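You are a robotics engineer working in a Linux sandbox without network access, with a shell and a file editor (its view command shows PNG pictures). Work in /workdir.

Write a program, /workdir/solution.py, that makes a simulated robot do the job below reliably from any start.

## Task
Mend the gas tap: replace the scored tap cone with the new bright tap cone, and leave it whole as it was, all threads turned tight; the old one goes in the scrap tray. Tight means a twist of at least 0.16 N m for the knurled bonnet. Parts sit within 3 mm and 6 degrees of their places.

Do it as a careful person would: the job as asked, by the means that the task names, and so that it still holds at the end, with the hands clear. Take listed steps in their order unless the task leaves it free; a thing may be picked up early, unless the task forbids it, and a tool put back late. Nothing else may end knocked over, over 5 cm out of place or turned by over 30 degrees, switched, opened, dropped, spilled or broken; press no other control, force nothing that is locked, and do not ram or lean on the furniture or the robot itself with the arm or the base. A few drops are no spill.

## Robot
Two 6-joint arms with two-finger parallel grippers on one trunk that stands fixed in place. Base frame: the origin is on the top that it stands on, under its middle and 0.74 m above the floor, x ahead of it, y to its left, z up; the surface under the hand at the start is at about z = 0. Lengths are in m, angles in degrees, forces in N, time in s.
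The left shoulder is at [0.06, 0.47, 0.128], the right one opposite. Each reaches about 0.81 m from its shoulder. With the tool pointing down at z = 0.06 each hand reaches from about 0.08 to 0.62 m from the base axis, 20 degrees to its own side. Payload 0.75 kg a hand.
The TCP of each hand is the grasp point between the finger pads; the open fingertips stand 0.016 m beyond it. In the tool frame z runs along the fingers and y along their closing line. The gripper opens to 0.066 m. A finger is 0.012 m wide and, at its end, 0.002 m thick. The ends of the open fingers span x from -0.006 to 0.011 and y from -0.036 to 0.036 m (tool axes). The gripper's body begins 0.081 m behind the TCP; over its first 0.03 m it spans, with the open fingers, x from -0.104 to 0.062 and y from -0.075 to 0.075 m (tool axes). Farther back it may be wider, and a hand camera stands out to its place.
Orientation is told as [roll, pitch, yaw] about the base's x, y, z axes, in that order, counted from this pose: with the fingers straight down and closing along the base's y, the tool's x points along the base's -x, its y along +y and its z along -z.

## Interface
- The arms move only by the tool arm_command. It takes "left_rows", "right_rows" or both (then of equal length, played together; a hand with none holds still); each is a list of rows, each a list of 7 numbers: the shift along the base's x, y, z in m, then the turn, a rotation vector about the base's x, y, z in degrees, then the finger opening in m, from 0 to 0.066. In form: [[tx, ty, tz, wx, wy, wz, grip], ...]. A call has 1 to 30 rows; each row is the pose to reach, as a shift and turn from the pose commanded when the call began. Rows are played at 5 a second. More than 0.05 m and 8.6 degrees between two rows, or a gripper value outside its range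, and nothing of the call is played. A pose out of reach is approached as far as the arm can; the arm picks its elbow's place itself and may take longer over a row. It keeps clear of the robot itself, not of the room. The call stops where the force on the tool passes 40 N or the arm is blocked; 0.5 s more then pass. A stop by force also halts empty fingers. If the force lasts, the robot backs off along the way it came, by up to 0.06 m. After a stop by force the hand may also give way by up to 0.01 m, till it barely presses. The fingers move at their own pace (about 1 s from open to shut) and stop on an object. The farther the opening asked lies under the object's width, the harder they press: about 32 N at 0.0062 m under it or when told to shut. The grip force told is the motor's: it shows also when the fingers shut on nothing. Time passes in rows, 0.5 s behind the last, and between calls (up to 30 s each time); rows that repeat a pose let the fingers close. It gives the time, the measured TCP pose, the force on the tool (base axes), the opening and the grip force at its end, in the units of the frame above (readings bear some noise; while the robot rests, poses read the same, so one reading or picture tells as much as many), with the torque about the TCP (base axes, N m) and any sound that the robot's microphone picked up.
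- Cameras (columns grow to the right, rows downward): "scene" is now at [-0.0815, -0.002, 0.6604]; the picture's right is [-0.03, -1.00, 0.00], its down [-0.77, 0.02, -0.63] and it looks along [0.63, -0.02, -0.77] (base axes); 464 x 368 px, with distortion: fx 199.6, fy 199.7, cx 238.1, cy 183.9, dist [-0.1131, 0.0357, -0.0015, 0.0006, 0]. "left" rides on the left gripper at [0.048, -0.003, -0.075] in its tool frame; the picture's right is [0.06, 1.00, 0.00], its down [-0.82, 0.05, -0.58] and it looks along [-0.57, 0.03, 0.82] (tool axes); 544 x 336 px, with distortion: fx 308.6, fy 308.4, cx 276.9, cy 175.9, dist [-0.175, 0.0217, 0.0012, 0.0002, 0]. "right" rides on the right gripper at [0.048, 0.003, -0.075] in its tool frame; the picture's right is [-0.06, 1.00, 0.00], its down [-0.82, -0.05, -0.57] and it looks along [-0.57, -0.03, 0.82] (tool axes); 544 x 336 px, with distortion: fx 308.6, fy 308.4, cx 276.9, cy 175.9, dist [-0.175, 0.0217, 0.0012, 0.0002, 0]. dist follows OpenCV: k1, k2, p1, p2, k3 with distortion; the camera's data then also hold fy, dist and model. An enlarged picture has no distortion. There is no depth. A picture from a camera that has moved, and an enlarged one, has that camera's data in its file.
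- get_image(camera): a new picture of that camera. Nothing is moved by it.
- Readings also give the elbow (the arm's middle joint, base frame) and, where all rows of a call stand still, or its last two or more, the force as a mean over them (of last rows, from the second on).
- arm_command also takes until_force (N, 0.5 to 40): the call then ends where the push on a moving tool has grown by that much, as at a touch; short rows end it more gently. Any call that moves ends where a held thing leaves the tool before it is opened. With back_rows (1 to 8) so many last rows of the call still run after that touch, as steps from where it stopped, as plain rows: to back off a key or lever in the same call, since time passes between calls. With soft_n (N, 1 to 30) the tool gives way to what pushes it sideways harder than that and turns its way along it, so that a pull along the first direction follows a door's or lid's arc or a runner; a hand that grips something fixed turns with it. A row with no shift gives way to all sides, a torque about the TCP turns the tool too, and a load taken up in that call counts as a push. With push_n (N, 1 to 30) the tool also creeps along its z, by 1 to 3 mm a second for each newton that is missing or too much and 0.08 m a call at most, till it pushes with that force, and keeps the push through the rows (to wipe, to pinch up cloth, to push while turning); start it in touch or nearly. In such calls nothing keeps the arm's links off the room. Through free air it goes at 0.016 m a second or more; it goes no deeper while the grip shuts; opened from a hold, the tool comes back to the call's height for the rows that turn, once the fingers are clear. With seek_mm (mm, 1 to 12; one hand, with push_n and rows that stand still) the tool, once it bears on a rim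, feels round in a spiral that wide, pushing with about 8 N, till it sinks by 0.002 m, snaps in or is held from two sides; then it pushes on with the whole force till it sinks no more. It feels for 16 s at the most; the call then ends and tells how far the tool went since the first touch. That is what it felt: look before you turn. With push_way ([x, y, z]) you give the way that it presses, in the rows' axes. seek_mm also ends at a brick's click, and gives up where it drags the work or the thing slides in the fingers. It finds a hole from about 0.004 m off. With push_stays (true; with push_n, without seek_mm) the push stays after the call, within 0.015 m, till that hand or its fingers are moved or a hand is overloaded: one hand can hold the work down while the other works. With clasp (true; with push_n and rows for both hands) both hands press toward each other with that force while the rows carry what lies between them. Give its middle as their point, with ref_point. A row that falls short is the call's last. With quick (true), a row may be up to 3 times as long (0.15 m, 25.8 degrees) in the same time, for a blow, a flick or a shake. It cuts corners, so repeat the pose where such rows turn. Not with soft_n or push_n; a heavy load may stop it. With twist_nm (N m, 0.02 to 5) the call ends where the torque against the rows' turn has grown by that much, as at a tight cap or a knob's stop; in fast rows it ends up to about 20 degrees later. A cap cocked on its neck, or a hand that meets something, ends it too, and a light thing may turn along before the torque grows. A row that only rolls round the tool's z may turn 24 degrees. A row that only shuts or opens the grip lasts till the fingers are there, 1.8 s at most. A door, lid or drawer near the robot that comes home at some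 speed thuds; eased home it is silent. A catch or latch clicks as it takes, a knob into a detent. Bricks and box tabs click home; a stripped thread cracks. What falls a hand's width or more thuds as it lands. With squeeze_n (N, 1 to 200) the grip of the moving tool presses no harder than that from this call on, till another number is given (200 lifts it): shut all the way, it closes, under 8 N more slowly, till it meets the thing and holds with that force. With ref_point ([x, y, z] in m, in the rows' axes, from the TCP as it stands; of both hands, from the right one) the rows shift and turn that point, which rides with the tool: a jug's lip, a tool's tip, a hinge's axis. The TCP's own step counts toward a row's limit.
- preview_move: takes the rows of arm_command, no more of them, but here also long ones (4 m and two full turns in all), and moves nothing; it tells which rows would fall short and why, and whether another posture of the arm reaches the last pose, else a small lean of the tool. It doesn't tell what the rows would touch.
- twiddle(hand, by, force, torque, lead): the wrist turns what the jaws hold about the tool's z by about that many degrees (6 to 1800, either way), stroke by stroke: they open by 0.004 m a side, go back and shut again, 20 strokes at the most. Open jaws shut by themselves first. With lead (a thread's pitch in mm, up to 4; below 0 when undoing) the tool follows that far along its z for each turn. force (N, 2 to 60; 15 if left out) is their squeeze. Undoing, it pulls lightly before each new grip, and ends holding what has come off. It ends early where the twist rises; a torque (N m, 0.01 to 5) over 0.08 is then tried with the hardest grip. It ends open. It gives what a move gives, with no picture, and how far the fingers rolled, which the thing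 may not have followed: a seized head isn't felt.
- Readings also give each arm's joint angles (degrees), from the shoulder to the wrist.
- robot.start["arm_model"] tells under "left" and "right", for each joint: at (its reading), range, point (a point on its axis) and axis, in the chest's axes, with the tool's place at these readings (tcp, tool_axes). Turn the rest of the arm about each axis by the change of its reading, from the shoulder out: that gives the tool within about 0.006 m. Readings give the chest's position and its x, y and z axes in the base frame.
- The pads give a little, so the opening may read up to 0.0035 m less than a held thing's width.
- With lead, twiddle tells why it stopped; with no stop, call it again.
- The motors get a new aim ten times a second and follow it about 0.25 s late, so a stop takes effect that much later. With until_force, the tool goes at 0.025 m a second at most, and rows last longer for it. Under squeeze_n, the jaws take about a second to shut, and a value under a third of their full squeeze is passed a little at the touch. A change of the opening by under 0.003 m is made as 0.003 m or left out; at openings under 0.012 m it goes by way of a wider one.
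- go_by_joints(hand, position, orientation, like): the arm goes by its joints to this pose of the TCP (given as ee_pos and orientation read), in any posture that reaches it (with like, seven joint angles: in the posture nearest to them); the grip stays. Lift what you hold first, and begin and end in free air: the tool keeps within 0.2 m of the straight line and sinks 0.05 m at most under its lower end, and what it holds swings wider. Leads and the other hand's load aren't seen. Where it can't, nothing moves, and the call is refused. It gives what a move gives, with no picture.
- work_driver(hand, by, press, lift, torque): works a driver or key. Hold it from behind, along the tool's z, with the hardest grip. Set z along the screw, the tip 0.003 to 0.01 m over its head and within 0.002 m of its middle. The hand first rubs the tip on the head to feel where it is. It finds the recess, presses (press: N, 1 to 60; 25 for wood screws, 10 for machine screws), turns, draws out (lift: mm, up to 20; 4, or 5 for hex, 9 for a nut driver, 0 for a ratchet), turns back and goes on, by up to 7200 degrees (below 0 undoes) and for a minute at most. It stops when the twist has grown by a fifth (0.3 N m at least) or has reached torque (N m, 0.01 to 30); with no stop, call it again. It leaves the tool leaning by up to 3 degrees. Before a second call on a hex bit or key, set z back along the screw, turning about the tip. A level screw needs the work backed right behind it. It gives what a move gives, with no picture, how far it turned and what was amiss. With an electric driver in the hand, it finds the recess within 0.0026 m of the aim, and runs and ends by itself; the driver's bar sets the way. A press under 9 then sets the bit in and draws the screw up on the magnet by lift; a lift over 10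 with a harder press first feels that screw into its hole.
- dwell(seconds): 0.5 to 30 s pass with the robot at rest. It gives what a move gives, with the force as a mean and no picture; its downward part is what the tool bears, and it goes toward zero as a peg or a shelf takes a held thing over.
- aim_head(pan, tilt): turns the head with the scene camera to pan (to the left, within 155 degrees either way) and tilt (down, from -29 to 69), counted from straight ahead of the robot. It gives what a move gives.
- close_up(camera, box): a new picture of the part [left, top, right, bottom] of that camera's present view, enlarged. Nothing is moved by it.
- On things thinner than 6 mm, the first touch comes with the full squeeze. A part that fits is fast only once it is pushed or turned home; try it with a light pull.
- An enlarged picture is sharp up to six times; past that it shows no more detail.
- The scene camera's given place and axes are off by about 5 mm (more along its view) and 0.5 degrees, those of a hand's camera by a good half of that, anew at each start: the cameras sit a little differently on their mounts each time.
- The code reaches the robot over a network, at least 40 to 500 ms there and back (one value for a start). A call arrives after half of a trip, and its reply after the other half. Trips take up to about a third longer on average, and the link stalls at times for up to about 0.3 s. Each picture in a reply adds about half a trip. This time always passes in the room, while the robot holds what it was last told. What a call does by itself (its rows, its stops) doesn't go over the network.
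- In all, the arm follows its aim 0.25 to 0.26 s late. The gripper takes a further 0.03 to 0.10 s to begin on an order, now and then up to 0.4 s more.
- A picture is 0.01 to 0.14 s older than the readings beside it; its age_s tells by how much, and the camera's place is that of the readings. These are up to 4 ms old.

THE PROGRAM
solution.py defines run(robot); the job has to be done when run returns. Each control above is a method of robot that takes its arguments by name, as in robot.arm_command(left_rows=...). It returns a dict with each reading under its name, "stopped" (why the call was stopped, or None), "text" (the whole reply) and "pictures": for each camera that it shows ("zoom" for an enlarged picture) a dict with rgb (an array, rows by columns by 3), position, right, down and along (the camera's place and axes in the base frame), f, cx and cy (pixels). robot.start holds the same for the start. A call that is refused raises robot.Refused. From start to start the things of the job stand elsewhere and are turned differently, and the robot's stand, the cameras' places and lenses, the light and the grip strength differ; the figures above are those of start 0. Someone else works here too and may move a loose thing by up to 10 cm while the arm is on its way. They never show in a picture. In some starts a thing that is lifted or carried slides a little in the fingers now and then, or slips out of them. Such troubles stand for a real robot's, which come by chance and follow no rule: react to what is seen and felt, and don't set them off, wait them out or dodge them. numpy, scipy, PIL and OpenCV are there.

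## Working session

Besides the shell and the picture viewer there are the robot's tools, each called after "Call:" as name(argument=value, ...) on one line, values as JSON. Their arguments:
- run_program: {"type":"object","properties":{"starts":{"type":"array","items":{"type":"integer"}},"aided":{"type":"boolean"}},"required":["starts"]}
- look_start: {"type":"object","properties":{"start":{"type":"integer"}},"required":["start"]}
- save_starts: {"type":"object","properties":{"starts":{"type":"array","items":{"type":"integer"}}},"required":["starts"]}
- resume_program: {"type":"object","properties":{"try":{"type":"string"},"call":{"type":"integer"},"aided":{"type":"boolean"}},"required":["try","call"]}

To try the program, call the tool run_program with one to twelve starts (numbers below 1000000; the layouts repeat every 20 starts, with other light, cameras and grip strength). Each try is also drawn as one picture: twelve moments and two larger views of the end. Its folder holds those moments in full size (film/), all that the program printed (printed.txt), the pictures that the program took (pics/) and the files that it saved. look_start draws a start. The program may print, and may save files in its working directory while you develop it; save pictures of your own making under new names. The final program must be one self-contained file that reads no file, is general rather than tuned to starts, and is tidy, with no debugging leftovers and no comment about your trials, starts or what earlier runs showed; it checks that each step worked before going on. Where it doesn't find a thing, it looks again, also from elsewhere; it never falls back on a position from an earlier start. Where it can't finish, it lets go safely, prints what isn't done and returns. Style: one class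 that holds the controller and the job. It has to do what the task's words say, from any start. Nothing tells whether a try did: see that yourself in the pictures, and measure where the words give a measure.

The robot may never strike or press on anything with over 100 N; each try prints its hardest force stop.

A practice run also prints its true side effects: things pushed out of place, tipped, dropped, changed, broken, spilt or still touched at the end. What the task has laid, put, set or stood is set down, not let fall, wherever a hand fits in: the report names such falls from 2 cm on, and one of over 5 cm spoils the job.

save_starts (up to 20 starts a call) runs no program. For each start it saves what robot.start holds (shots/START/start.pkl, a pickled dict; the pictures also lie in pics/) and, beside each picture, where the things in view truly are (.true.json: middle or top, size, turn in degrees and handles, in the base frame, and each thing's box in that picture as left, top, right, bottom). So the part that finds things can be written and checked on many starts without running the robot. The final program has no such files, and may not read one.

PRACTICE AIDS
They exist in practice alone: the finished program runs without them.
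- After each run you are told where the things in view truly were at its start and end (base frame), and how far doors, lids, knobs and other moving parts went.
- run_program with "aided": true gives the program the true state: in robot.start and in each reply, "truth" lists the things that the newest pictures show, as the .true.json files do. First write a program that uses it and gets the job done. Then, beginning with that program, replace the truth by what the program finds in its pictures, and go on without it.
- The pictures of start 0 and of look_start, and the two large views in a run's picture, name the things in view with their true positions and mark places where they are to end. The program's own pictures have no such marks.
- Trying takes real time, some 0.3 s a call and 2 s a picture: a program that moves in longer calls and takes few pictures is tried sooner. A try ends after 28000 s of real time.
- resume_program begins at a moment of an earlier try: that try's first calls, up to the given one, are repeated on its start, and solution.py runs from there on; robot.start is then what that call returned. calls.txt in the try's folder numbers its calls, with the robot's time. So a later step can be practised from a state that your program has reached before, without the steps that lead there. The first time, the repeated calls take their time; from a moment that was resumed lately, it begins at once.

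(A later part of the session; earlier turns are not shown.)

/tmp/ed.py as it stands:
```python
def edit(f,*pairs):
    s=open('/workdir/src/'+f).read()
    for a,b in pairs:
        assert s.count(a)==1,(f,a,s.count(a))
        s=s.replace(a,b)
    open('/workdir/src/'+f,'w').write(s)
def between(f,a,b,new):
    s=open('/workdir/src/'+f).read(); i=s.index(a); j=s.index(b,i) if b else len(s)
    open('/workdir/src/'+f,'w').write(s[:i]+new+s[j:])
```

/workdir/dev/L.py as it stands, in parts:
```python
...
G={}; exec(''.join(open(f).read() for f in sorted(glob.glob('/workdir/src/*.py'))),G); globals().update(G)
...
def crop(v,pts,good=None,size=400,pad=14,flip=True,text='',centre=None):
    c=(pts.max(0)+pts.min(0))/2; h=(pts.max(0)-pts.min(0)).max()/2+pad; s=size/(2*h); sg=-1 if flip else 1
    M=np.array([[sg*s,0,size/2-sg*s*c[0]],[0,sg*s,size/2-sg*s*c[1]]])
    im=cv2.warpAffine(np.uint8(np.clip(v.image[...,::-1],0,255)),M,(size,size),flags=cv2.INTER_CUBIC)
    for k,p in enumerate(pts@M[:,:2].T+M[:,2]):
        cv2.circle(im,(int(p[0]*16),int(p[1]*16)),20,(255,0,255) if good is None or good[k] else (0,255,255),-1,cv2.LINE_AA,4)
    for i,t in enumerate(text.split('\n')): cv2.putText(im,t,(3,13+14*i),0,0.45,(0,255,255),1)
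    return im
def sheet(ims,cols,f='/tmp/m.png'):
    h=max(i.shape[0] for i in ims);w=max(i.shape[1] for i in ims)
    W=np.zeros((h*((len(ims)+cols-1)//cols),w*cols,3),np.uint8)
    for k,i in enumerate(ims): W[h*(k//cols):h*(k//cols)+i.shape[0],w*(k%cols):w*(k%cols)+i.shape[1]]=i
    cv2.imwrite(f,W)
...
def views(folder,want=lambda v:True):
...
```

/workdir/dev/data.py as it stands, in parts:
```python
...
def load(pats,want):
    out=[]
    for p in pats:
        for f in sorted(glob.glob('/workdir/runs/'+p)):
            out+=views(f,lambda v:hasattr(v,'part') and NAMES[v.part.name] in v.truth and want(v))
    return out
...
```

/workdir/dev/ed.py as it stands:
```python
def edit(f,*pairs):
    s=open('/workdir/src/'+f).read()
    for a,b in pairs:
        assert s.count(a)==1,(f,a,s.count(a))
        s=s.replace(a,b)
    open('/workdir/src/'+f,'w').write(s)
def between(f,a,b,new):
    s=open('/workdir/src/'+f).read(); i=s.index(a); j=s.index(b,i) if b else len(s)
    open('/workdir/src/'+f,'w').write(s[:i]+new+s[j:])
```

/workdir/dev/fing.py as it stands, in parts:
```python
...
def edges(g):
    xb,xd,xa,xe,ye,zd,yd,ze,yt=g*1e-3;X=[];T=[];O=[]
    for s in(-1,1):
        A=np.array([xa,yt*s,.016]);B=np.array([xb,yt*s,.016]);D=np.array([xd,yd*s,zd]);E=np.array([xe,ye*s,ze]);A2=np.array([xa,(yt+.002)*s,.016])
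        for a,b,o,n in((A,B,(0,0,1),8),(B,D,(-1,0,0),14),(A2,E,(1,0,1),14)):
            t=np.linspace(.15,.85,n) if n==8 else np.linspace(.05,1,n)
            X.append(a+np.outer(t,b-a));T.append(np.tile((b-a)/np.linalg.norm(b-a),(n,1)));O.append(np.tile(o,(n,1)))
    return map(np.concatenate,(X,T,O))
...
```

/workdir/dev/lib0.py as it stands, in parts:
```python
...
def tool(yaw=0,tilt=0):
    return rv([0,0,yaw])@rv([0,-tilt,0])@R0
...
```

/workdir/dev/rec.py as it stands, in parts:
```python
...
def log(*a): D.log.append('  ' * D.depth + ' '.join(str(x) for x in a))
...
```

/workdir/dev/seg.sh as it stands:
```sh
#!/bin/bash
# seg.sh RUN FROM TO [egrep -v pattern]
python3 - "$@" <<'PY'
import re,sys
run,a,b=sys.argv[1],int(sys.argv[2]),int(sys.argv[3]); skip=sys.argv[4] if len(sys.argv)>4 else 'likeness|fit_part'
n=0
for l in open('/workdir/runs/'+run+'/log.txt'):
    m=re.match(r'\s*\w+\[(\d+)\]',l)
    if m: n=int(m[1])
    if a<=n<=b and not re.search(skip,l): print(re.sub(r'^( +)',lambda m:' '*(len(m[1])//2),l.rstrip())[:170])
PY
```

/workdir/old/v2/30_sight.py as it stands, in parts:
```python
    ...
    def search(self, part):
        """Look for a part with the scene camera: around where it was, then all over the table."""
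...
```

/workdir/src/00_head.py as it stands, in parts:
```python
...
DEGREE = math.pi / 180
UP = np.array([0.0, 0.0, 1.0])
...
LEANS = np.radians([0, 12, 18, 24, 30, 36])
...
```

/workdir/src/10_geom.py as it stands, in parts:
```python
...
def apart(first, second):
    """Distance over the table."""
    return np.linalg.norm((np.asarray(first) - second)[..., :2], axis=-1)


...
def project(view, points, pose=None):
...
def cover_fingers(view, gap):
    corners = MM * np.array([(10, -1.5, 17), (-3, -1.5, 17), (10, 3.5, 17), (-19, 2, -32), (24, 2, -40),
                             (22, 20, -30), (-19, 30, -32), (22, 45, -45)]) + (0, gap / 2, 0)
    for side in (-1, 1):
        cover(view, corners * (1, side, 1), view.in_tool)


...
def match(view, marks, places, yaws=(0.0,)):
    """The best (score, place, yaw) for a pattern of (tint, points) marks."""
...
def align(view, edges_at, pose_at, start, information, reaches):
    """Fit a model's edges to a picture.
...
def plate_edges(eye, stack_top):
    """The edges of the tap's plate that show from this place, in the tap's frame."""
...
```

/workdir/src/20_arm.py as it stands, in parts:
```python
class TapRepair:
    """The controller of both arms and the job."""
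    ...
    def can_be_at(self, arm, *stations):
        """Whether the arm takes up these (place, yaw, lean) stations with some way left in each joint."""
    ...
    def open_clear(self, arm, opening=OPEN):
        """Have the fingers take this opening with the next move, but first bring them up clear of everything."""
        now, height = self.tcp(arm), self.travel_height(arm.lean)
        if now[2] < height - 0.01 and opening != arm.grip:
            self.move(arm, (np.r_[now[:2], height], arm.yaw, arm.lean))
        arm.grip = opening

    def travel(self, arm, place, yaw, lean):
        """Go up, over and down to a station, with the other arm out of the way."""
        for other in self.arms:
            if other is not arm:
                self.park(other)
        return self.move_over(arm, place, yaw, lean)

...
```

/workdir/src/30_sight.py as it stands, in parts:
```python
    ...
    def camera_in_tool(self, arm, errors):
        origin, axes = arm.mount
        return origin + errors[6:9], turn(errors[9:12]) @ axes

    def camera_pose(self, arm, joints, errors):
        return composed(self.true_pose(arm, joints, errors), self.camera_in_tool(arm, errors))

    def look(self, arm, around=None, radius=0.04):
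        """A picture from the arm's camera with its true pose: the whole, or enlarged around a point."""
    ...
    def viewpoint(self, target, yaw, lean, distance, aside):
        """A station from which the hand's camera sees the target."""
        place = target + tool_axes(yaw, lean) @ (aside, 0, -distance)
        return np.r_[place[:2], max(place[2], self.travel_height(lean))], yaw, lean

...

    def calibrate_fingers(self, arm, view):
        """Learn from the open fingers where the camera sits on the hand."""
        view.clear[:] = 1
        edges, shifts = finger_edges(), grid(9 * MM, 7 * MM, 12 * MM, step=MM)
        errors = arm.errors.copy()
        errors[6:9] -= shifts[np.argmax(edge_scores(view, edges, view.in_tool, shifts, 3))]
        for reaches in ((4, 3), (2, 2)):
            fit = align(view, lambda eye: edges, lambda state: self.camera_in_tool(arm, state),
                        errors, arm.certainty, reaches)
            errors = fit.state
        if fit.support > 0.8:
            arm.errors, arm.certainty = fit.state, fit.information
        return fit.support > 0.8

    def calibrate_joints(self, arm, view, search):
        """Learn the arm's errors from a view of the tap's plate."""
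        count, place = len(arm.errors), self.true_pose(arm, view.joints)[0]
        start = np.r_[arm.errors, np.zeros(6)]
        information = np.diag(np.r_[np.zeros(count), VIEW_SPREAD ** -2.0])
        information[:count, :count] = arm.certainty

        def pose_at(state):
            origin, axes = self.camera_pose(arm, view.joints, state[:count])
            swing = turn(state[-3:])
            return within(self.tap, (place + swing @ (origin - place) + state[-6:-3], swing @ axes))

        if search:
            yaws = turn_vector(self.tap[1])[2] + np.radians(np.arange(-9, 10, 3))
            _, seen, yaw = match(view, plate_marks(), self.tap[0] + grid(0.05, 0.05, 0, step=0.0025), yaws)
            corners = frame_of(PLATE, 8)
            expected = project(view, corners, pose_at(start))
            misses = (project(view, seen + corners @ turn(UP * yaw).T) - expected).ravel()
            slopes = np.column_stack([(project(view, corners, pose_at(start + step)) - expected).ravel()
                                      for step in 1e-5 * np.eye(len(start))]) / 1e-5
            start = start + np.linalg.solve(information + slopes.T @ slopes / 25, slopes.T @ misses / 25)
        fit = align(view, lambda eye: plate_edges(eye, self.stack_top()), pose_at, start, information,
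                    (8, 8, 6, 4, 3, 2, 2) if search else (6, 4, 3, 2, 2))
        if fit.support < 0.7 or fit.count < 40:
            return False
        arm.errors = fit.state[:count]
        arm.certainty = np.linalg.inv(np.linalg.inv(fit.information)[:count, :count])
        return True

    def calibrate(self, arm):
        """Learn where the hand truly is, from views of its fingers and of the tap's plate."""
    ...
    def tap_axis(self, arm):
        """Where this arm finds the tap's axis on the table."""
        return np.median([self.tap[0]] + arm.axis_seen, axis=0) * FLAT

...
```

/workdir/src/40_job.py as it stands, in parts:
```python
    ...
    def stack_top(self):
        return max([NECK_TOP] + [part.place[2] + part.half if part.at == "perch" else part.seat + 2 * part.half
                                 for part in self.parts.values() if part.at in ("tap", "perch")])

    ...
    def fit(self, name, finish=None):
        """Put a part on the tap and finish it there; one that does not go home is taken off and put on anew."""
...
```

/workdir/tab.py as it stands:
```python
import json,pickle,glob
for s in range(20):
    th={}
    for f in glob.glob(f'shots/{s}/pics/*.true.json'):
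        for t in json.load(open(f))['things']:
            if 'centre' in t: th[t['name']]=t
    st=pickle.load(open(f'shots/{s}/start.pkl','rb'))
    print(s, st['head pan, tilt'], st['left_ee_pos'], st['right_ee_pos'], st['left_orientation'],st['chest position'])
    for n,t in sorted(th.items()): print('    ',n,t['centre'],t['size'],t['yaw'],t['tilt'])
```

Call:
run_program(starts=[40,41,42,43,44,45,46,47,48,49,50,13], aided=true)

```text
start 40: the program ran to its end; ended at 757 s after 727 calls; force stops 0; side effects: none; picture: runs/035_start40/film.png
truly, at the start (base frame, m): bright tap cone middle [0.42, 0.033, 0.024], turned -86.0 degrees; knurled bonnet middle [0.33, 0.05, 0.079], turned -90.0 degrees; tap knob middle [0.33, 0.05, 0.127], turned -90.0 degrees; scrap tray top [0.313, -0.21, 0.006], turned -57.0 degrees; scrap tray middle [0.313, -0.21, 0.018], turned -57.0 degrees; leaflet middle [0.564, 0.106, 0.133], turned -92.0 degrees
truly, at the end (base frame, m): tap spring middle [0.33, 0.05, 0.077], turned -166.0 degrees; tap spindle middle [0.33, 0.05, 0.106], turned -86.0 degrees; knurled bonnet middle [0.33, 0.05, 0.079], turned 86.0 degrees; tap knob middle [0.33, 0.05, 0.127], turned -84.0 degrees; scored tap cone middle [0.316, -0.208, 0.03], turned -106.0 degrees; scrap tray top [0.313, -0.21, 0.006], turned -57.0 degrees; scrap tray middle [0.313, -0.21, 0.018], turned -57.0 degrees
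The tap is mended.
done 756.8

start 41: the program ran to its end; ended at 885 s after 690 calls; force stops 0; side effects: none; picture: runs/035_start41/film.png
truly, at the start (base frame, m): bright tap cone middle [0.51, -0.07, 0.024], turned -59.0 degrees; tap spindle middle [0.38, -0.1, 0.106], turned -90.0 degrees; knurled bonnet middle [0.38, -0.1, 0.079], turned -90.0 degrees; tap knob middle [0.38, -0.1, 0.127], turned -90.0 degrees; scrap tray top [0.401, -0.329, 0.006], turned -80.0 degrees; scrap tray middle [0.401, -0.329, 0.018], turned -80.0 degrees; leaflet middle [0.663, -0.11, 0.133], turned -87.0 degrees
truly, at the end (base frame, m): bright tap cone middle [0.38, -0.1, 0.068], turned -91.0 degrees; knurled bonnet middle [0.38, -0.1, 0.079], turned -23.0 degrees; tap knob middle [0.38, -0.1, 0.127], turned -91.0 degrees; scored tap cone middle [0.408, -0.33, 0.03], turned -118.0 degrees; scrap tray top [0.401, -0.329, 0.006], turned -80.0 degrees; scrap tray middle [0.401, -0.329, 0.018], turned -80.0 degrees
The tap is mended.
done 884.5

start 42: the program ran to its end; ended at 757 s after 709 calls; force stops 0; side effects: none; picture: runs/035_start42/film.png
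truly, at the start (base frame, m): bright tap cone middle [0.312, 0.092, 0.024], turned 94.0 degrees; knurled bonnet middle [0.28, -0.05, 0.079], turned -90.0 degrees; tap knob middle [0.28, -0.05, 0.127], turned -90.0 degrees; scrap tray top [0.317, -0.316, 0.006], turned -85.0 degrees; scrap tray middle [0.317, -0.316, 0.018], turned -85.0 degrees; leaflet middle [0.536, -0.022, 0.133], turned -82.0 degrees
truly, at the end (base frame, m): bright tap cone middle [0.28, -0.05, 0.068], turned 89.0 degrees; tap spindle middle [0.28, -0.05, 0.106], turned -90.0 degrees; knurled bonnet middle [0.28, -0.05, 0.079], turned 119.0 degrees; tap knob middle [0.28, -0.05, 0.127], turned -91.0 degrees; scored tap cone middle [0.316, -0.312, 0.03], turned -120.0 degrees; scrap tray top [0.317, -0.316, 0.006], turned -85.0 degrees; scrap tray middle [0.317, -0.316, 0.018], turned -85.0 degrees
The tap is mended.
done 757.1

start 43: the program ran to its end; ended at 1750 s after 1534 calls; force stops 0; side effects: none; picture: runs/035_start43/film.png
truly, at the start (base frame, m): bright tap cone middle [0.373, 0.054, 0.024], turned 85.0 degrees; knurled bonnet middle [0.38, -0.05, 0.079], turned -90.0 degrees; tap knob middle [0.38, -0.05, 0.127], turned -90.0 degrees; scrap tray top [0.288, -0.277, 0.006], turned -57.0 degrees; scrap tray middle [0.288, -0.277, 0.018], turned -57.0 degrees; leaflet middle [0.576, -0.103, 0.133], turned -88.0 degrees
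truly, at the end (base frame, m): bright tap cone middle [0.38, -0.05, 0.068], turned 96.0 degrees; tap spring middle [0.379, -0.05, 0.077], turned -138.0 degrees; knurled bonnet middle [0.38, -0.05, 0.079], turned 101.0 degrees; tap knob middle [0.38, -0.05, 0.127], turned -102.0 degrees; scored tap cone middle [0.296, -0.272, 0.03], turned -106.0 degrees; scrap tray top [0.288, -0.277, 0.006], turned -57.0 degrees; scrap tray middle [0.288, -0.277, 0.018], turned -57.0 degrees
The tap is mended.
done 1750.2

start 44: the program ran to its end; ended at 735 s after 692 calls; force stops 0; side effects: none; picture: runs/035_start44/film.png
truly, at the start (base frame, m): bright tap cone middle [0.366, 0.054, 0.024], turned 105.0 degrees; knurled bonnet middle [0.38, -0.05, 0.079], turned -90.0 degrees; tap knob middle [0.38, -0.05, 0.127], turned -90.0 degrees; scrap tray top [0.392, -0.272, 0.006], turned -106.0 degrees; scrap tray middle [0.392, -0.272, 0.018], turned -106.0 degrees; leaflet middle [0.631, -0.125, 0.133], turned -102.0 degrees
truly, at the end (base frame, m): bright tap cone middle [0.38, -0.05, 0.068], turned 88.0 degrees; knurled bonnet middle [0.38, -0.05, 0.079], turned 85.0 degrees; tap knob middle [0.38, -0.05, 0.127], turned -30.0 degrees; scored tap cone middle [0.397, -0.273, 0.03], turned -114.0 degrees; scrap tray top [0.392, -0.271, 0.006], turned -106.0 degrees; scrap tray middle [0.392, -0.271, 0.018], turned -106.0 degrees
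The tap is mended.
done 735.1

start 45: the program ran to its end; ended at 734 s after 720 calls; force stops 0; side effects: none; picture: runs/035_start45/film.png
truly, at the start (base frame, m): bright tap cone middle [0.153, 0.115, 0.024], turned -49.0 degrees; knurled bonnet middle [0.28, 0.05, 0.079], turned -90.0 degrees; tap knob middle [0.28, 0.05, 0.127], turned -90.0 degrees; scrap tray top [0.368, -0.211, 0.006], turned -90.0 degrees; leaflet middle [0.46, 0.15, 0.133], turned -94.0 degrees; scrap tray middle [0.368, -0.211, 0.018], turned -90.0 degrees
truly, at the end (base frame, m): bright tap cone middle [0.28, 0.05, 0.068], turned -87.0 degrees; tap spring middle [0.281, 0.05, 0.077], turned -82.0 degrees; tap spindle middle [0.28, 0.05, 0.106], turned -87.0 degrees; knurled bonnet middle [0.28, 0.05, 0.079], turned 42.0 degrees; tap knob middle [0.28, 0.05, 0.127], turned -88.0 degrees; scored tap cone middle [0.372, -0.208, 0.03], turned -117.0 degrees; scrap tray top [0.368, -0.211, 0.006], turned -90.0 degrees; scrap tray middle [0.368, -0.211, 0.018], turned -90.0 degrees; leaflet middle [0.46, 0.15, 0.133], turned -94.0 degrees
The tap is mended.
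done 733.7

start 46: the program ran to its end; ended at 848 s after 713 calls; force stops 0; side effects: none; picture: runs/035_start46/film.png
truly, at the start (base frame, m): bright tap cone middle [0.386, 0.105, 0.024], turned 70.0 degrees; knurled bonnet middle [0.28, 0.05, 0.079], turned -90.0 degrees; tap knob middle [0.28, 0.05, 0.127], turned -90.0 degrees; scrap tray top [0.15, -0.174, 0.006], turned -99.0 degrees; leaflet middle [0.547, -0.077, 0.133], turned -96.0 degrees; scrap tray middle [0.15, -0.174, 0.018], turned -99.0 degrees
truly, at the end (base frame, m): bright tap cone middle [0.28, 0.051, 0.068], turned 89.0 degrees; tap spring middle [0.281, 0.05, 0.077], turned -86.0 degrees; knurled bonnet middle [0.28, 0.05, 0.08], turned 105.0 degrees; tap knob middle [0.28, 0.05, 0.127], turned -89.0 degrees; scored tap cone middle [0.152, -0.183, 0.03], turned -84.0 degrees; scrap tray top [0.15, -0.174, 0.006], turned -99.0 degrees; scrap tray middle [0.15, -0.174, 0.018], turned -99.0 degrees
The tap is mended.
done 847.5

start 47: the program ran to its end; ended at 738 s after 675 calls; force stops 0; side effects: none; picture: runs/035_start47/film.png
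truly, at the start (base frame, m): bright tap cone middle [0.237, 0.211, 0.024], turned 154.0 degrees; knurled bonnet middle [0.33, 0.1, 0.079], turned -90.0 degrees; tap knob middle [0.33, 0.1, 0.127], turned -90.0 degrees; scrap tray top [0.2, -0.01, 0.006], turned -74.0 degrees; leaflet middle [0.542, 0.187, 0.133], turned -106.0 degrees; scrap tray middle [0.2, -0.01, 0.018], turned -74.0 degrees
truly, at the end (base frame, m): knurled bonnet middle [0.33, 0.1, 0.079], turned 110.0 degrees; tap knob middle [0.33, 0.1, 0.127], turned -89.0 degrees; scored tap cone middle [0.196, -0.013, 0.03], turned -111.0 degrees; scrap tray top [0.2, -0.01, 0.006], turned -74.0 degrees; leaflet middle [0.542, 0.187, 0.133], turned -106.0 degrees; scrap tray middle [0.2, -0.01, 0.018], turned -74.0 degrees
The tap is mended.
done 737.6

start 48: the program ran to its end; ended at 974 s after 707 calls; force stops 0; side effects: none; picture: runs/035_start48/film.png
truly, at the start (base frame, m): bright tap cone middle [0.444, 0.187, 0.024], turned 90.0 degrees; knurled bonnet middle [0.38, 0.05, 0.079], turned -90.0 degrees; tap knob middle [0.38, 0.05, 0.127], turned -90.0 degrees; scrap tray top [0.246, -0.146, 0.006], turned -117.0 degrees; scrap tray middle [0.246, -0.146, 0.018], turned -117.0 degrees; leaflet middle [0.632, 0.149, 0.133], turned -90.0 degrees
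truly, at the end (base frame, m): knurled bonnet middle [0.38, 0.05, 0.08], turned 109.0 degrees; tap knob middle [0.38, 0.049, 0.127], turned -90.0 degrees; scored tap cone middle [0.247, -0.151, 0.03], turned -108.0 degrees; scrap tray top [0.246, -0.147, 0.006], turned -117.0 degrees; scrap tray middle [0.246, -0.147, 0.018], turned -117.0 degrees
The tap is mended.
done 973.4

start 49: the program ran to its end; ended at 756 s after 702 calls; force stops 0; side effects: none; picture: runs/035_start49/film.png
truly, at the start (base frame, m): bright tap cone middle [0.212, 0.16, 0.024], turned 60.0 degrees; knurled bonnet middle [0.33, 0.0, 0.079], turned -90.0 degrees; tap knob middle [0.33, 0.0, 0.127], turned -90.0 degrees; scrap tray top [0.316, -0.194, 0.006], turned -97.0 degrees; scrap tray middle [0.316, -0.194, 0.018], turned -97.0 degrees; leaflet middle [0.605, 0.013, 0.133], turned -92.0 degrees
truly, at the end (base frame, m): bright tap cone middle [0.33, 0.0, 0.068], turned 90.0 degrees; tap spring middle [0.331, 0.0, 0.077], turned -76.0 degrees; tap spindle middle [0.33, 0.0, 0.106], turned -90.0 degrees; knurled bonnet middle [0.33, 0.0, 0.079], turned 91.0 degrees; tap knob middle [0.33, 0.0, 0.127], turned -90.0 degrees; scored tap cone middle [0.318, -0.191, 0.03], turned -102.0 degrees; scrap tray top [0.316, -0.194, 0.006], turned -97.0 degrees; scrap tray middle [0.316, -0.194, 0.018], turned -97.0 degrees
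The tap is mended.
done 755.7

start 50: the program ran to its end; ended at 756 s after 731 calls; force stops 0; side effects: none; picture: runs/035_start50/film.png
truly, at the start (base frame, m): bright tap cone middle [0.235, 0.088, 0.024], turned -87.0 degrees; knurled bonnet middle [0.33, 0.0, 0.079], turned -90.0 degrees; tap knob middle [0.33, 0.0, 0.127], turned -90.0 degrees; scrap tray top [0.303, -0.182, 0.006], turned -104.0 degrees; scrap tray middle [0.303, -0.182, 0.018], turned -104.0 degrees; leaflet middle [0.587, 0.095, 0.133], turned -75.0 degrees
truly, at the end (base frame, m): bright tap cone middle [0.33, 0.0, 0.068], turned -89.0 degrees; tap spring middle [0.331, -0.001, 0.077], turned -82.0 degrees; knurled bonnet middle [0.33, 0.0, 0.079], turned 104.0 degrees; tap knob middle [0.33, 0.0, 0.127], turned -88.0 degrees; scored tap cone middle [0.308, -0.185, 0.03], turned -101.0 degrees; scrap tray top [0.303, -0.182, 0.006], turned -104.0 degrees; scrap tray middle [0.303, -0.182, 0.018], turned -104.0 degrees
The tap is mended.
done 755.7

start 13: the program ran to its end; ended at 894 s after 713 calls; force stops 0; side effects: none; picture: runs/035_start13/film.png
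truly, at the start (base frame, m): bright tap cone middle [0.246, 0.016, 0.024], turned -70.0 degrees; knurled bonnet middle [0.38, -0.1, 0.079], turned -90.0 degrees; tap knob middle [0.38, -0.1, 0.127], turned -90.0 degrees; scrap tray top [0.261, -0.305, 0.006], turned -124.0 degrees; scrap tray middle [0.261, -0.305, 0.018], turned -124.0 degrees; leaflet middle [0.617, -0.195, 0.133], turned -73.0 degrees
truly, at the end (base frame, m): knurled bonnet middle [0.38, -0.1, 0.08], turned 85.0 degrees; tap knob middle [0.38, -0.1, 0.127], turned -91.0 degrees; scored tap cone middle [0.265, -0.308, 0.03], turned -101.0 degrees; scrap tray top [0.261, -0.305, 0.006], turned -124.0 degrees; scrap tray middle [0.261, -0.305, 0.018], turned -124.0 degrees
The tap is mended.
done 894.3
```

```bash
cd /workdir; python3 dev/tab.py runs/035_start* | grep -E '^==|[A-Z]{4}|:|line_up' | cut -c1-700
```

```text
== runs/035_start13
 CALIBRATE10 FIND22 s(0,-4,0 t0/0)
378 line_up True     -92.0/-90 m m m
408 spring tap       |r17 L0>-0 APPROACH408! s(4,3,1 t0/0) m!(-60,-8,1 t0/0) GIVE_UP412 FIND418 s!(-60,-8,1 t0/0) SCAN427 s! s! s! s! s |r-26 s m m(3,4,1 t0/0) c(4,4,5 t0/0) c(1,1,5 t1/1) m
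== runs/035_start40
 CALIBRATE10 FIND22 s
272 old cone tray    |r62 L12>12 CALIBRATE274 m m c c(4,-0,1 t2/1) m(4,1,-0 t0/0)
386 line_up True     -90.0/90 m m m
416 spring tap       |l-64 APPROACH416! s m!(-61,6,1 t0/0) GIVE_UP420 FIND426 s |l-17 s m m c c m
== runs/035_start41
 CALIBRATE10 FIND22 s
379 line_up True     -90.0/-90 m m m
== runs/035_start42
 CALIBRATE10 FIND22 s
317 new cone tap     |l-56 L0>-0 CALIBRATE317 s m m c c m
372 line_up True     89.0/90 m m m
406 spring tap       |r39 APPROACH406! s m!(-40,9,1 t0/0) GIVE_UP410 FIND416 s |r68 L0>-0 s m m c c m
== runs/035_start43
 CALIBRATE10 FIND30 s(-4,1,-1 t0/0)
86 bonnet table      |r54 m(-1,3,-4 t0/0) m(-1,2,-5 t0/0) c(-2,2,-5 t0/0) c(-3,-2,-5 t0/1) LOWER160! slide160:blocked c(-3,-2,-5 t0/1) slide194:blocked m(-3,-1,-4 t0/0)
279 spring table     |r54 m m SHUT_ON290! GIVE_UP291 |r24 m m SHUT_ON313! GIVE_UP314 |r84 m m SHUT_ON336! GIVE_UP337 |r114 m m SHUT_ON356! GIVE_UP357 |r-6 m m SHUT_ON374! GIVE_UP375 |r-36 m m SHUT_ON395! GIVE_UP396 |r144 m m SHUT_ON415! GIVE_UP416 |r-66 m m SHUT_ON438! GIVE_UP439 |r174 m m SHUT_ON460! GIVE_UP461 |r54 m m SHUT_ON477! GIVE_UP478 |l-59 L12>12 CALIBRATE484 m m c c m
600 new cone tap     |r75 L12>12 s m(-4,1,-3 t0/0) m(-4,2,-5 t0/0) c(-4,1,-5 t0/0) c(-2,2,-4 t1/0) LOWER628! c(-2,1,-5 t1/0) slide654:blocked <716 it sank and bears again, or is held from two sides> m
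727 line_up True     92.0/-90 m m m
757 spring tap       |r77 APPROACH757! s m!(71,-10,1 t0/0) GIVE_UP761 FIND768 s |r40 APPROACH777! s(-4,-3,1 t0/0) m(-5,-2,1 t0/0) slide782:blocked GIVE_UP842 |r114 L0>-0 APPROACH850! s m slide855:blocked GIVE_UP862 |r9 APPROACH868! s(-6,-3,1 t0/0) m(-6,-2,1 t0/0) slide873:blocked GIVE_UP924 |r144 L0>-0 APPROACH931! s m slide936:blocked GIVE_UP996 |r69 L0>-0 APPROACH1001! s m(-4,-2,1 t0/0) slide1006:blocked GIVE_UP1029 |r39 APPROACH1037! s(-4,-2,1 t0/0) m(-6,-2,1 t0/0) slide1042:blocked GIVE_UP1051 |r114 L0>-0 APPROACH1059! s m slide1064:blocked GIVE_UP1075 |r-21 APPROACH1082! s(-7,-1,1 t0/0) m(-8,-0,1 t0/0) slide1087:blocked GIVE_UP1094 |l-63 L18>18 s m m c c m
1145 spindle tap     |r77 L0>-0 s m m c(0,-5,-3 t0/0) c(-2,2,-5 t1/0) LOWER1166! slide1169:blocked c(-1,2,-4 t1/1) slide1188:blocked m
1209 bonnet tap      |r70 s m(-2,-1,-4 t0/0) m(-3,-1,-5 t0/0) c(-2,-2,-4 t0/1) c(-1,2,-5 t0/1) LOWER1230! slide1232:blocked c(-1,3,-5 t0/1) slide1285:blocked m
1405 knob tap        |r93 L0>-0 s(4,-0,-2 t0/0) m m(-0,-1,-4 t0/0) c c(-1,2,-5 t2/1) LOWER1425! slide1427:blocked c(-1,2,-5 t0/0) LOWER1473! slide1475:blocked <1485 it sank and bears again, or is held from two sides> slide1487:blocked c(-1,2,-5 t0/1) slide1493:blocked m
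== runs/035_start44
 CALIBRATE10 FIND22 s
370 line_up True     88.0/-89 m m m
== runs/035_start45
 CALIBRATE10 FIND22 s
279 old cone tray    |r66 L12>12 CALIBRATE281 m m c c(4,3,1 t1/1) m
390 line_up True     -88.0/90 m m m
513 bonnet tap       |l-75 L0>-0 APPROACH513! s!(-65,-59,0 t0/0) SCAN516 s |l-14 L0>-0 s m m c c m
== runs/035_start46
 CALIBRATE10 FIND22 s
278 old cone tray    |r67 CALIBRATE280 m m c c(0,-1,4 t3/4) m
395 line_up True     90.0/90 m m m
== runs/035_start47
 CALIBRATE10 FIND22 s
368 line_up True     90.0/90 m m m
== runs/035_start48
 CALIBRATE10 FIND22 s
385 line_up True     88.0/90 m m m
== runs/035_start49
 CALIBRATE10 FIND22 s
265 old cone tray    |r60 CALIBRATE267 m m c c m
381 line_up True     91.0/90 m m m
== runs/035_start50
 CALIBRATE10 FIND22 s
287 old cone tray    |r60 CALIBRATE289 m m c c m
399 line_up True     -89.0/90 m m m
```

```bash
cd /workdir && dev/seg.sh 035_start43 0 40 'spot_part|identify' | cut -c1-210 | head -50; for r in runs/035_start4[04]; do grep -E "calibrate\[" $r/log.txt; done
```

```text
survey[3]  -> None tap (370.4,-45.3,0.0) -0.2 true (380.0,-50.0,0.0) tray [(282.0,-267.0,0.0) []] leaf [(470.4,-101.3,0.0) []] free 1970 main right
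 find_tap[8] v -> True
  .align fit 0.47/67
 find_tray[9]  -> None
calibrate[10] r -> None [-0.37 -0.25 -0.25 -2.75  1.21  1.91][  3.55   2.26  -4.63 -15.43  13.85]
 calibrate_fingers[12] r v -> False [0. 0. 0. 0. 0. 0.][0. 0. 0. 0. 0.]
  .align fit 0.69/50
  .align fit 0.71/51
 calibrate_joints[14] r v -> True [ 1.42 -0.3  -0.24 -2.67  1.1   4.1 ][-0.08  0.88 -1.16 -6.84  6.24]
  .align fit 1.00/114
 calibrate_fingers[16] r v -> True [ 1.56 -0.34 -0.26 -3.03  1.28  3.83][ 3.45  2.69 -4.65 -7.07  6.37]
  .align fit 1.00/72
  .align fit 1.00/72
 calibrate_joints[18] r v -> False [ 1.56 -0.34 -0.26 -3.03  1.28  3.83][ 3.45  2.69 -4.65 -7.07  6.37]
  .align fit 0.69/91
 calibrate_joints[20] r v -> False [ 1.56 -0.34 -0.26 -3.03  1.28  3.83][ 3.45  2.69 -4.65 -7.07  6.37]
  .align fit 0.33/30
 calibrate_joints[22] r v -> True [ 0.3  -0.24 -0.74 -2.09  2.68  2.46][ 3.43  2.6  -4.67 -4.69 13.94]
  .align fit 0.82/78
 calibrate_joints[24] r v -> False [ 0.3  -0.24 -0.74 -2.09  2.68  2.46][ 3.43  2.6  -4.67 -4.69 13.94]
  .align fit 0.47/47
 calibrate_joints[26] r v -> True [-0.58 -0.33 -0.22 -2.81  1.43  1.7 ][  3.61   2.13  -4.6  -16.16  16.03]
  .align fit 0.77/88
 calibrate_joints[28] r v -> False [-0.58 -0.33 -0.22 -2.81  1.43  1.7 ][  3.61   2.13  -4.6  -16.16  16.03]
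  .align fit 0.50/57
 calibrate_joints[30] r v -> True [-0.37 -0.25 -0.25 -2.75  1.21  1.91][  3.55   2.26  -4.63 -15.43  13.85]
  .align fit 0.81/83
find[30] new cone -> None | truth-est (-4.4,0.8,-0.6) tilt 0/0 yaw 85.0/-0
 go_and_look[37] (366.7,58.5,24.0) -> r
 sight[38] r new cone (366.7,58.5,24.0) 0.3 -> True | truth-est (-4.4,0.8,-0.6) tilt 0/0 yaw 85.0/-0
bring[39] knob table -> None t=123
 plan[39] knob table -> hold right c0.0 yaw54 lean0>0 open64 table s0
 take[39] knob hold right c0.0 yaw54 lean0>0 open64 table s0 -> True
  approach[39] knob hold right c0.0 yaw54 lean0>0 open64 table s0 -> True
   measure[40] r knob -> True | truth-est (-2.2,1.6,-0.6) tilt 0/0 yaw -90.0/-0
    .locate fit 0.26/21 (372.5,-46.9,127.6) s0 y138
calibrate[10] l -> None [ 0.55  0.12 -0.04 -1.47  0.17  3.36][-0.66 -0.59  0.39  3.45  3.16]
  calibrate[274] r -> None [ 0.86  0.48 -0.15 -5.4  -0.51  1.65][-1.44  0.02  1.09 -6.34  8.15]
calibrate[10] r -> None [ 0.26 -0.23 -0.01 -0.21  0.31  2.59][ 1.14  3.64 -0.67  2.73 -6.97]
```

```bash
cd /workdir && ls dev; cat > dev/recal.py <<'E'
import sys; sys.path.insert(0,'/workdir/dev')
from L import *
class Fake:
    class Refused(Exception): pass
def rebuild(folder):
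    C=pickle.load(open(folder+'/calls.pkl','rb')); r=Fake(); r.start=dict(C[0][2])
    r.start['pictures']={k:dict(p,rgb=np.array(Image.open(folder+'/pics/000_%s.png'%k).convert('RGB')) if os.path.exists(folder+'/pics/000_%s.png'%k) else np.zeros((336,544,3))) for k,p in C[0][2]['pictures'].items()}
    return TapRepair(r),C
import os
def redo(folder,draw=False):
    job,C=rebuild(folder); V=views(folder,lambda v:v.stack[-1]=='calibrate'); ims=[]; job.tap=V[0].tap; out=[]
    for p in job.parts.values():
        if p.at=='tap': p.place=job.tap[0]+(p.seat+p.half)*UP
    plain=G['align']; last=[]
    def spy(*a,**k):
        f=plain(*a,**k); last.append(f); return f
    G['align']=spy; n={}; prev={}
    for v in V:
        arm=[a for a in job.arms if a.side==v.side][0]; job.reading=[C[i][2] for i in range(v.call+1) if 'left_ee_pos' in C[i][2]][-1]
        v.in_tool=job.camera_in_tool(arm,arm.errors); v.pose=job.camera_pose(arm,v.joints,arm.errors); v.clear[:]=1; cover_fingers(v,v.gap)
        job.stack_top=lambda:v.top
        fing=apart(v.tool[0],arm.shoulder*(1,.6,0)+(.16,0,0))<.05 and abs(v.tool[0][2]-.22)<.02 and not prev.get(arm.side)
        if fing: ok=job.calibrate_fingers(arm,v); prev[arm.side]=ok
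        else: ok=job.calibrate_joints(arm,v,search=not n.get(arm.side)); n[arm.side]=n.get(arm.side,0)+ok
        f=last[-1]; out.append('%s%s%.2f'%(arm.side[0],'F' if fing else '',f.support))
        if draw and hasattr(f,'edges'):
            P=project(v,f.edges[:,0],f.pose); ims.append(crop(v,P,f.good,size=320,text='%s %.2f'%(v.tag,f.support)))
    G['align']=plain
    if draw: sheet(ims[:12],4)
    return job,out
if __name__=='__main__':
    job,out=redo('/workdir/runs/'+sys.argv[1],True); print(out)
    for a in job.arms: print(np.degrees(a.errors[:6]),a.errors[[6,7,8,12,13]]*1e3)
E
python3 dev/recal.py 035_start43
```

```text
L.py
aims.py
cal.pkl
cl.py
data.py
e1.py
e10.py
e11.py
e12.py
e13.py
e13b.py
e14.py
e15.py
e2.py
e3.py
e4.py
e5.py
e6.py
e7.py
e8.py
e9.py
ed.py
errfit.py
fing.py
fit0.py
geo.py
held.py
held2.py
ident.py
idplot.py
idtab.py
inhand.py
kin.py
lay.py
lib0.py
lib1.py
meas.py
pas.py
plantest.py
plot15.py
prof.py
rec.py
refine.py
rests.py
sc2.py
scores.py
seg.sh
show.py
showid.py
spot.py
state.py
tab.py
views020.pkl
vv.py
x1.py
x2.py
x3.py
x4.py
x5.py
['rF0.71', 'r1.00', 'rF1.00', 'r0.69', 'r0.33', 'r0.82', 'r0.47', 'r0.77', 'r0.50', 'r0.81', 'lF1.00', 'l0.96', 'l0.92', 'l0.99', 'l0.91', 'l0.97']
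[ 1.07 -0.08  0.15 -2.74  1.11 -1.96] [-1.28 -1.47 -0.2  -5.82  6.05]
[-0.37 -0.25 -0.25 -2.75  1.21  1.91] [  3.55   2.26  -4.63 -15.43  13.85]
```

View /tmp/m.png

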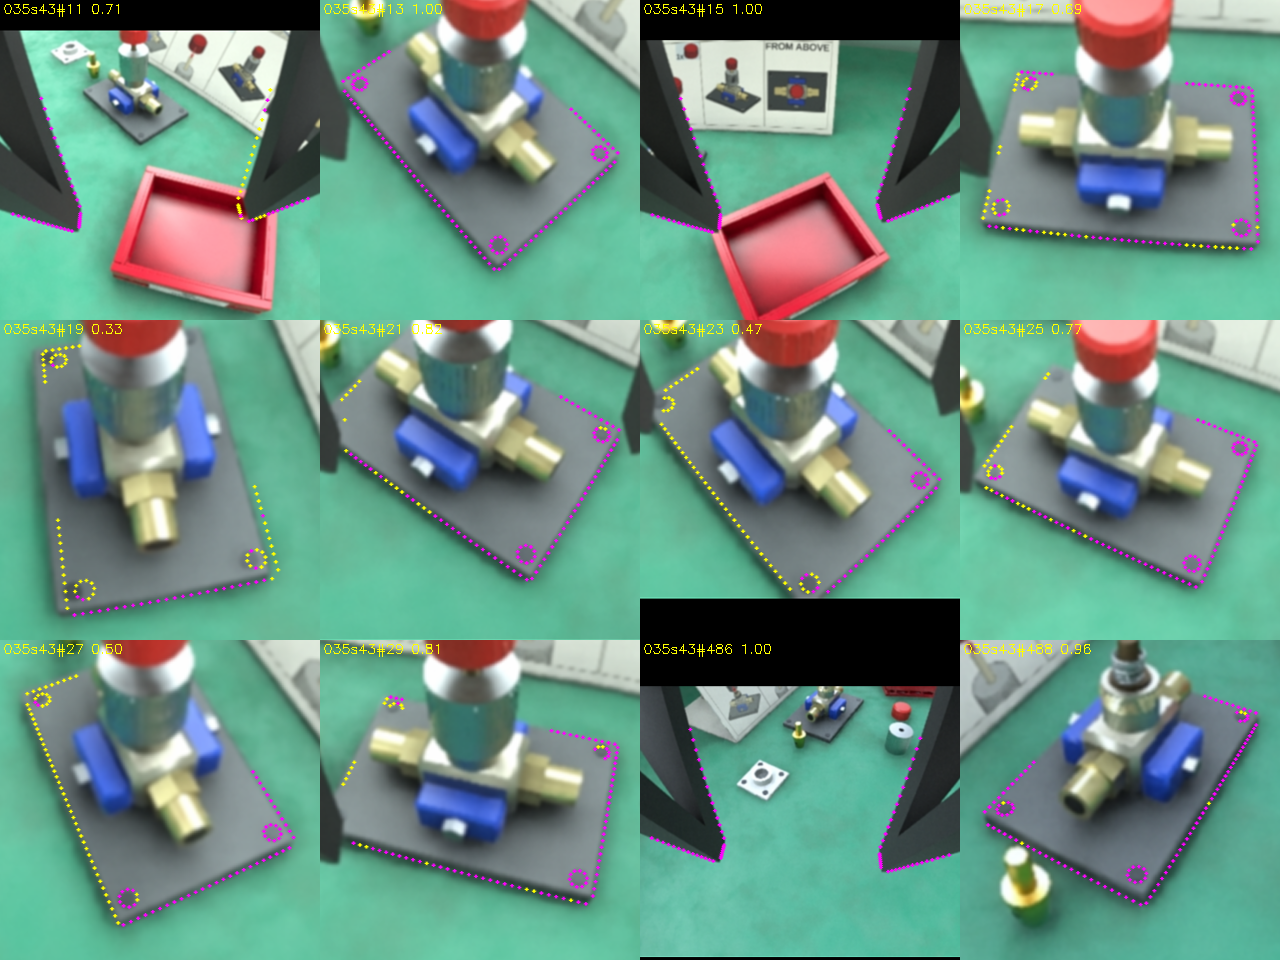

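```bash
cd /workdir && cat > /tmp/e5.py <<'E'
import sys; sys.path.insert(0,'/workdir/dev')
from ed import edit, between
between('30_sight.py','    def calibrate(self, arm):','    def tap_axis(','''    def calibrate(self, arm):
        """Learn where the hand truly is: first from a view of its fingers, then from views of the tap's plate."""
        bearing, inward = self.bearing(arm, self.tap[0]), math.copysign(DEGREE, arm.shoulder[1])
        self.open_clear(arm)
        for twist in (0, 45, -30, 90, -60, 20):
            self.travel(arm, arm.shoulder * (1, 0.6, 0) + (0.14, 0, 0.22), bearing + twist * inward, 0.0)
            if self.calibrate_fingers(arm, self.look(arm)):
                break
        else:
            raise RuntimeError(f"the {arm.side} camera does not show its fingers")
        views = 0
        for twist, distance, aside in ((0, 0.18, 0.09), (45, 0.17, 0.08), (-30, 0.17, 0.08), (15, 0.1, 0.08),
                                       (0, 0.15, 0.05), (25, 0.2, 0.1), (-15, 0.19, 0.11), (35, 0.14, 0.1)):
            stations = (self.viewpoint(self.tap[0] + 0.03 * UP, bearing + twist * inward, lean, distance, aside)
                        for lean in (LEANS if arm is self.main else LEANS[2:]))
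            station = next((station for station in stations if self.can_be_at(arm, station)), None)
            if station and views < 5:
                self.travel(arm, *station)
                views += self.calibrate_joints(arm, self.look(arm), search=views == 0)
        if views < 3:
            raise RuntimeError(f"the {arm.side} hand could not be set against the tap")
        arm.calibrated = True

''')
E
python3 /tmp/e5.py; python3 - <<'E'
import glob,re
for d in sorted(glob.glob('/workdir/runs/03[0-5]*')):
    L=open(d+'/log.txt').read().split('\n'); out=[]
    for i,l in enumerate(L):
        m=re.match(r'\s*(calibrate_fingers|calibrate_joints|find_tap)\[\d+\] (\w)',l)
        if m:
            s=float(re.search(r'fit ([\d.]+)',L[i+1+(m[1]=='calibrate_fingers')])[1])
            if s<{'calibrate_fingers':.93,'calibrate_joints':.85,'find_tap':.5}[m[1]]: out.append('%s%s%.2f'%(m[2],m[1].split('_')[1][0].upper(),s))
    t=re.search(r'tap \((.*?),(.*?),.*?\) (\S+) true \((.*?),(.*?),',open(d+'/log.txt').read()); e=(float(t[1])-float(t[4]),float(t[2])-float(t[5]))
    if out or max(map(abs,e))>9: print(d[-11:],'tap err %.0f %.0f yaw %s'%(*e,t[3]),*out)
E
```

```text
Traceback (most recent call last):
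  File "<stdin>", line 7, in <module>
TypeError: 'NoneType' object is not subscriptable
```

```bash
cd /workdir && cat > dev/calq.py <<'E'
import glob,re,sys
for d in sorted(f for p in sys.argv[1:] for f in glob.glob('/workdir/runs/'+p)):
    T=open(d+'/log.txt').read(); L=T.split('\n'); out=[]
    for i,l in enumerate(L):
        m=re.match(r'\s*(calibrate_fingers|calibrate_joints|find_tap)\[\d+\] (\w)',l)
        if m:
            s=re.search(r'fit ([\d.]+)',L[i+1+(m[1]=='calibrate_fingers')]); s=float(s[1]) if s else 1
            if s<{'calibrate_fingers':.93,'calibrate_joints':.85,'find_tap':.5}[m[1]]: out.append('%s%s%.2f'%(m[2],m[1].split('_')[1][0].upper(),s))
    t=re.search(r'tap \((.*?),(.*?),.*?\) (\S+) true \((.*?),(.*?),',T); e=(float(t[1])-float(t[4]),float(t[2])-float(t[5]))
    if out or max(map(abs,e))>9: print(d[14:],'tap err %.0f %.0f yaw %s'%(*e,t[3]),*out)
E
python3 dev/calq.py '03[1-5]*'
```

```text
031_start0 tap err 5 2 yaw 0.5 rJ0.78
031_start12 tap err -2 4 yaw 0.1 vT0.49
031_start13 tap err 7 0 yaw -0.2 rF0.88
032_start15 tap err -15 9 yaw 0.3
032_start3 tap err 4 -2 yaw 0.0 rF0.85
032_start4 tap err -19 0 yaw -0.3
032_start6 tap err 6 2 yaw -0.0 rJ0.65
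032_start7 tap err -11 2 yaw 0.5
033_start16 tap err -0 4 yaw 0.1 lJ0.65
033_start17 tap err -7 -8 yaw 0.2 rJ0.59 rJ0.83
033_start7 tap err -11 2 yaw 0.5
034_start0 tap err 5 3 yaw 0.6 rJ0.77
034_start13 tap err 7 0 yaw -0.2 rF0.88
034_start3 tap err 4 -2 yaw 0.1 rF0.85
034_start4 tap err -16 3 yaw -0.1
034_start6 tap err 6 2 yaw -0.0 rJ0.67
034_start7 tap err -11 2 yaw 0.5
035_start13 tap err 7 0 yaw -0.2 rF0.88
035_start42 tap err 1 4 yaw 0.4 lJ0.74
035_start43 tap err -10 5 yaw -0.2 vT0.47 rF0.71 rJ0.69 rJ0.33 rJ0.82 rJ0.47 rJ0.77 rJ0.50 rJ0.81
035_start45 tap err 13 -2 yaw -0.1
035_start46 tap err -2 -6 yaw -0.1 rJ0.62
```

```bash
cd /workdir && cat > /tmp/q.py <<'E'
import sys; sys.path.insert(0,'/workdir/dev')
import recal; from recal import *
keep=[]
def sh(ims,cols): keep.append(ims)
recal.sheet=sh; ims=[]
for r in '031_start0 032_start6 033_start17 035_start42 035_start46 035_start13 034_start3 033_start16'.split():
    job,out=redo('/workdir/runs/'+r,True); print(r,out)
    ims+=[im for im,o in zip(keep[-1],out) if float(o[-4:])<(.93 if 'F' in o else .8)]
sheet(ims[:8],4)
E
python3 /tmp/q.py
```

```text
031_start0 ['lF1.00', 'l1.00', 'l0.90', 'l1.00', 'l1.00', 'l0.98', 'rF0.99', 'r0.98', 'r0.78', 'r0.95', 'r0.98', 'r0.97']
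032_start6 ['lF1.00', 'l1.00', 'l0.99', 'l1.00', 'l1.00', 'l1.00', 'rF0.96', 'r0.97', 'r0.65', 'r1.00', 'r0.95', 'r0.98', 'r0.97']
033_start17 ['lF0.99', 'l1.00', 'l0.97', 'l1.00', 'l0.96', 'l0.99', 'rF0.97', 'r0.95', 'r0.59', 'r0.99', 'r0.96', 'r0.93', 'r0.83']
035_start42 ['rF0.93', 'r1.00', 'r0.98', 'r1.00', 'r1.00', 'r0.99', 'lF1.00', 'l0.98', 'l0.74', 'l1.00', 'l0.90', 'l0.94']
035_start46 ['lF1.00', 'l1.00', 'l0.97', 'l1.00', 'l1.00', 'l0.97', 'rF0.94', 'r0.98', 'r0.62', 'r1.00', 'r0.93', 'r0.99', 'r0.91']
035_start13 ['rF0.88', 'r0.99', 'r0.96', 'r1.00', 'r0.97', 'r1.00']
034_start3 ['rF0.85', 'r0.97', 'r0.94', 'r1.00', 'r0.97', 'r0.95']
033_start16 ['rF0.96', 'r1.00', 'r0.95', 'r1.00', 'r1.00', 'r1.00', 'lF1.00', 'l0.92', 'l0.65', 'l0.99', 'l0.89', 'l0.95', 'l0.94']
```

View /tmp/m.png

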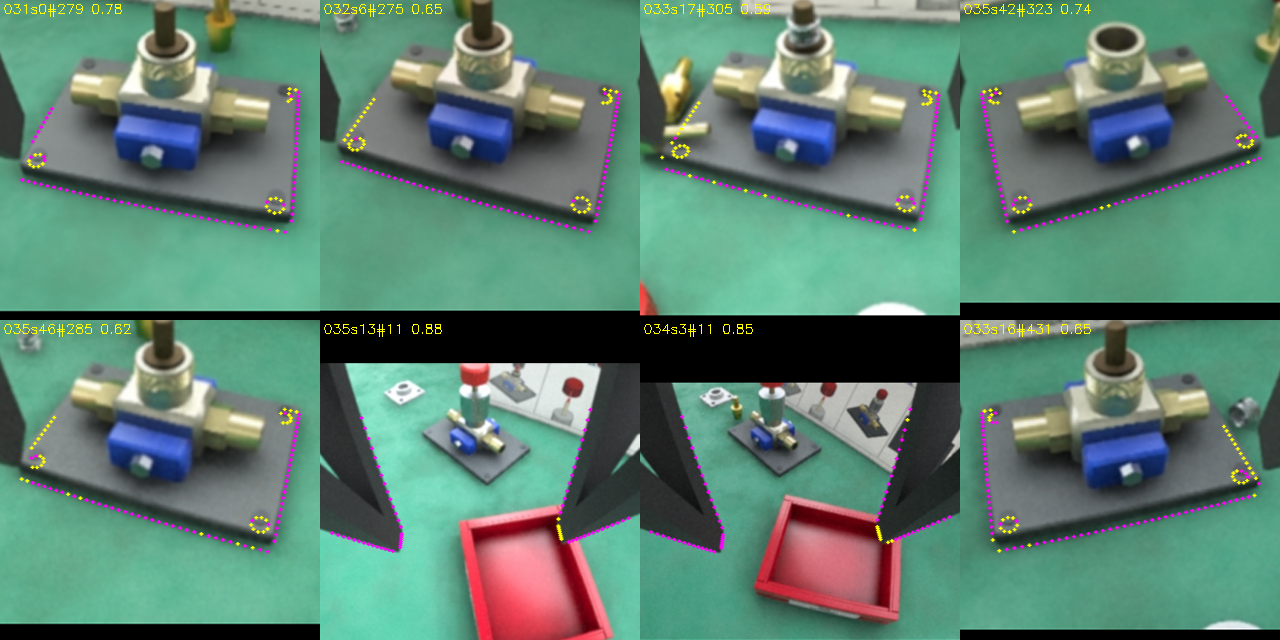

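```bash
cd /workdir && cat > /tmp/e6.py <<'E'
import sys; sys.path.insert(0,'/workdir/dev')
from ed import edit, between
edit('30_sight.py',
('''    def calibrate_fingers(self, arm, view):''','''    def calibrate_fingers(self, arm, view, least):'''),
('''        if fit.support > 0.8:
            arm.errors, arm.certainty = fit.state, fit.information
        return fit.support > 0.8
''','''        if fit.support > least:
            arm.errors, arm.certainty = fit.state, fit.information
        return fit.support > least
'''),
('''        for twist in (0, 45, -30, 90, -60, 20):
''','''        for twist, least in zip((0, 45, -30, 90, -60, 20), np.linspace(0.92, 0.78, 6)):
'''),
('self.calibrate_fingers(arm, self.look(arm)):','self.calibrate_fingers(arm, self.look(arm), least):'),
('''        fit = align(view, lambda eye: plate_edges(eye, self.stack_top()), pose_at, start, information,
                    (8, 8, 6, 4, 3, 2, 2) if search else (6, 4, 3, 2, 2))
        if fit.support < 0.7 or fit.count < 40:
''','''        fit = max((align(view, lambda eye: plate_edges(eye, self.stack_top()), pose_at, start, information, reaches)
                   for reaches in ((6, 4, 3, 2, 2), (12, 8, 8, 6, 4, 3, 2, 2))), key=lambda fit: fit.count)
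        if fit.support < 0.8 or fit.count < 40:
'''))
E
python3 /tmp/e6.py; sed -i 's/ok=job.calibrate_fingers(arm,v);/ok=job.calibrate_fingers(arm,v,.8);/; s/f=last\[-1\]; out/f=last[-1] if fing else max(last[-2:],key=lambda f:f.count); out/' dev/recal.py; cat > /tmp/q.py <<'E'
import sys; sys.path.insert(0,'/workdir/dev')
from recal import *
for r in '031_start0 032_start6 033_start17 035_start42 035_start46 033_start16'.split():
    job,out=redo('/workdir/runs/'+r); print(r,*out)
E
python3 /tmp/q.py
```

```text
031_start0 lF1.00 l1.00 l0.91 l1.00 l1.00 l0.98 rF0.99 r0.98 r0.78 r0.95 r1.00 r1.00
032_start6 lF1.00 l1.00 l1.00 l1.00 l0.99 l1.00 rF0.96 r0.97 r0.66 r1.00 r0.95 r0.98 r0.97
033_start17 lF0.99 l1.00 l0.97 l1.00 l0.96 l1.00 rF0.97 r0.94 r0.61 r0.99 r0.96 r0.95 r0.83
035_start42 rF0.93 r1.00 r0.98 r1.00 r1.00 r1.00 lF1.00 l0.99 l0.73 l1.00 l0.94 l0.98
035_start46 lF1.00 l0.99 l0.95 l1.00 l1.00 l0.97 rF0.94 r1.00 r0.61 r1.00 r0.92 r0.99 r0.91
033_start16 rF0.96 r1.00 r0.96 r1.00 r1.00 r1.00 lF1.00 l0.94 l0.65 l0.99 l0.91 l0.97 l0.95
```

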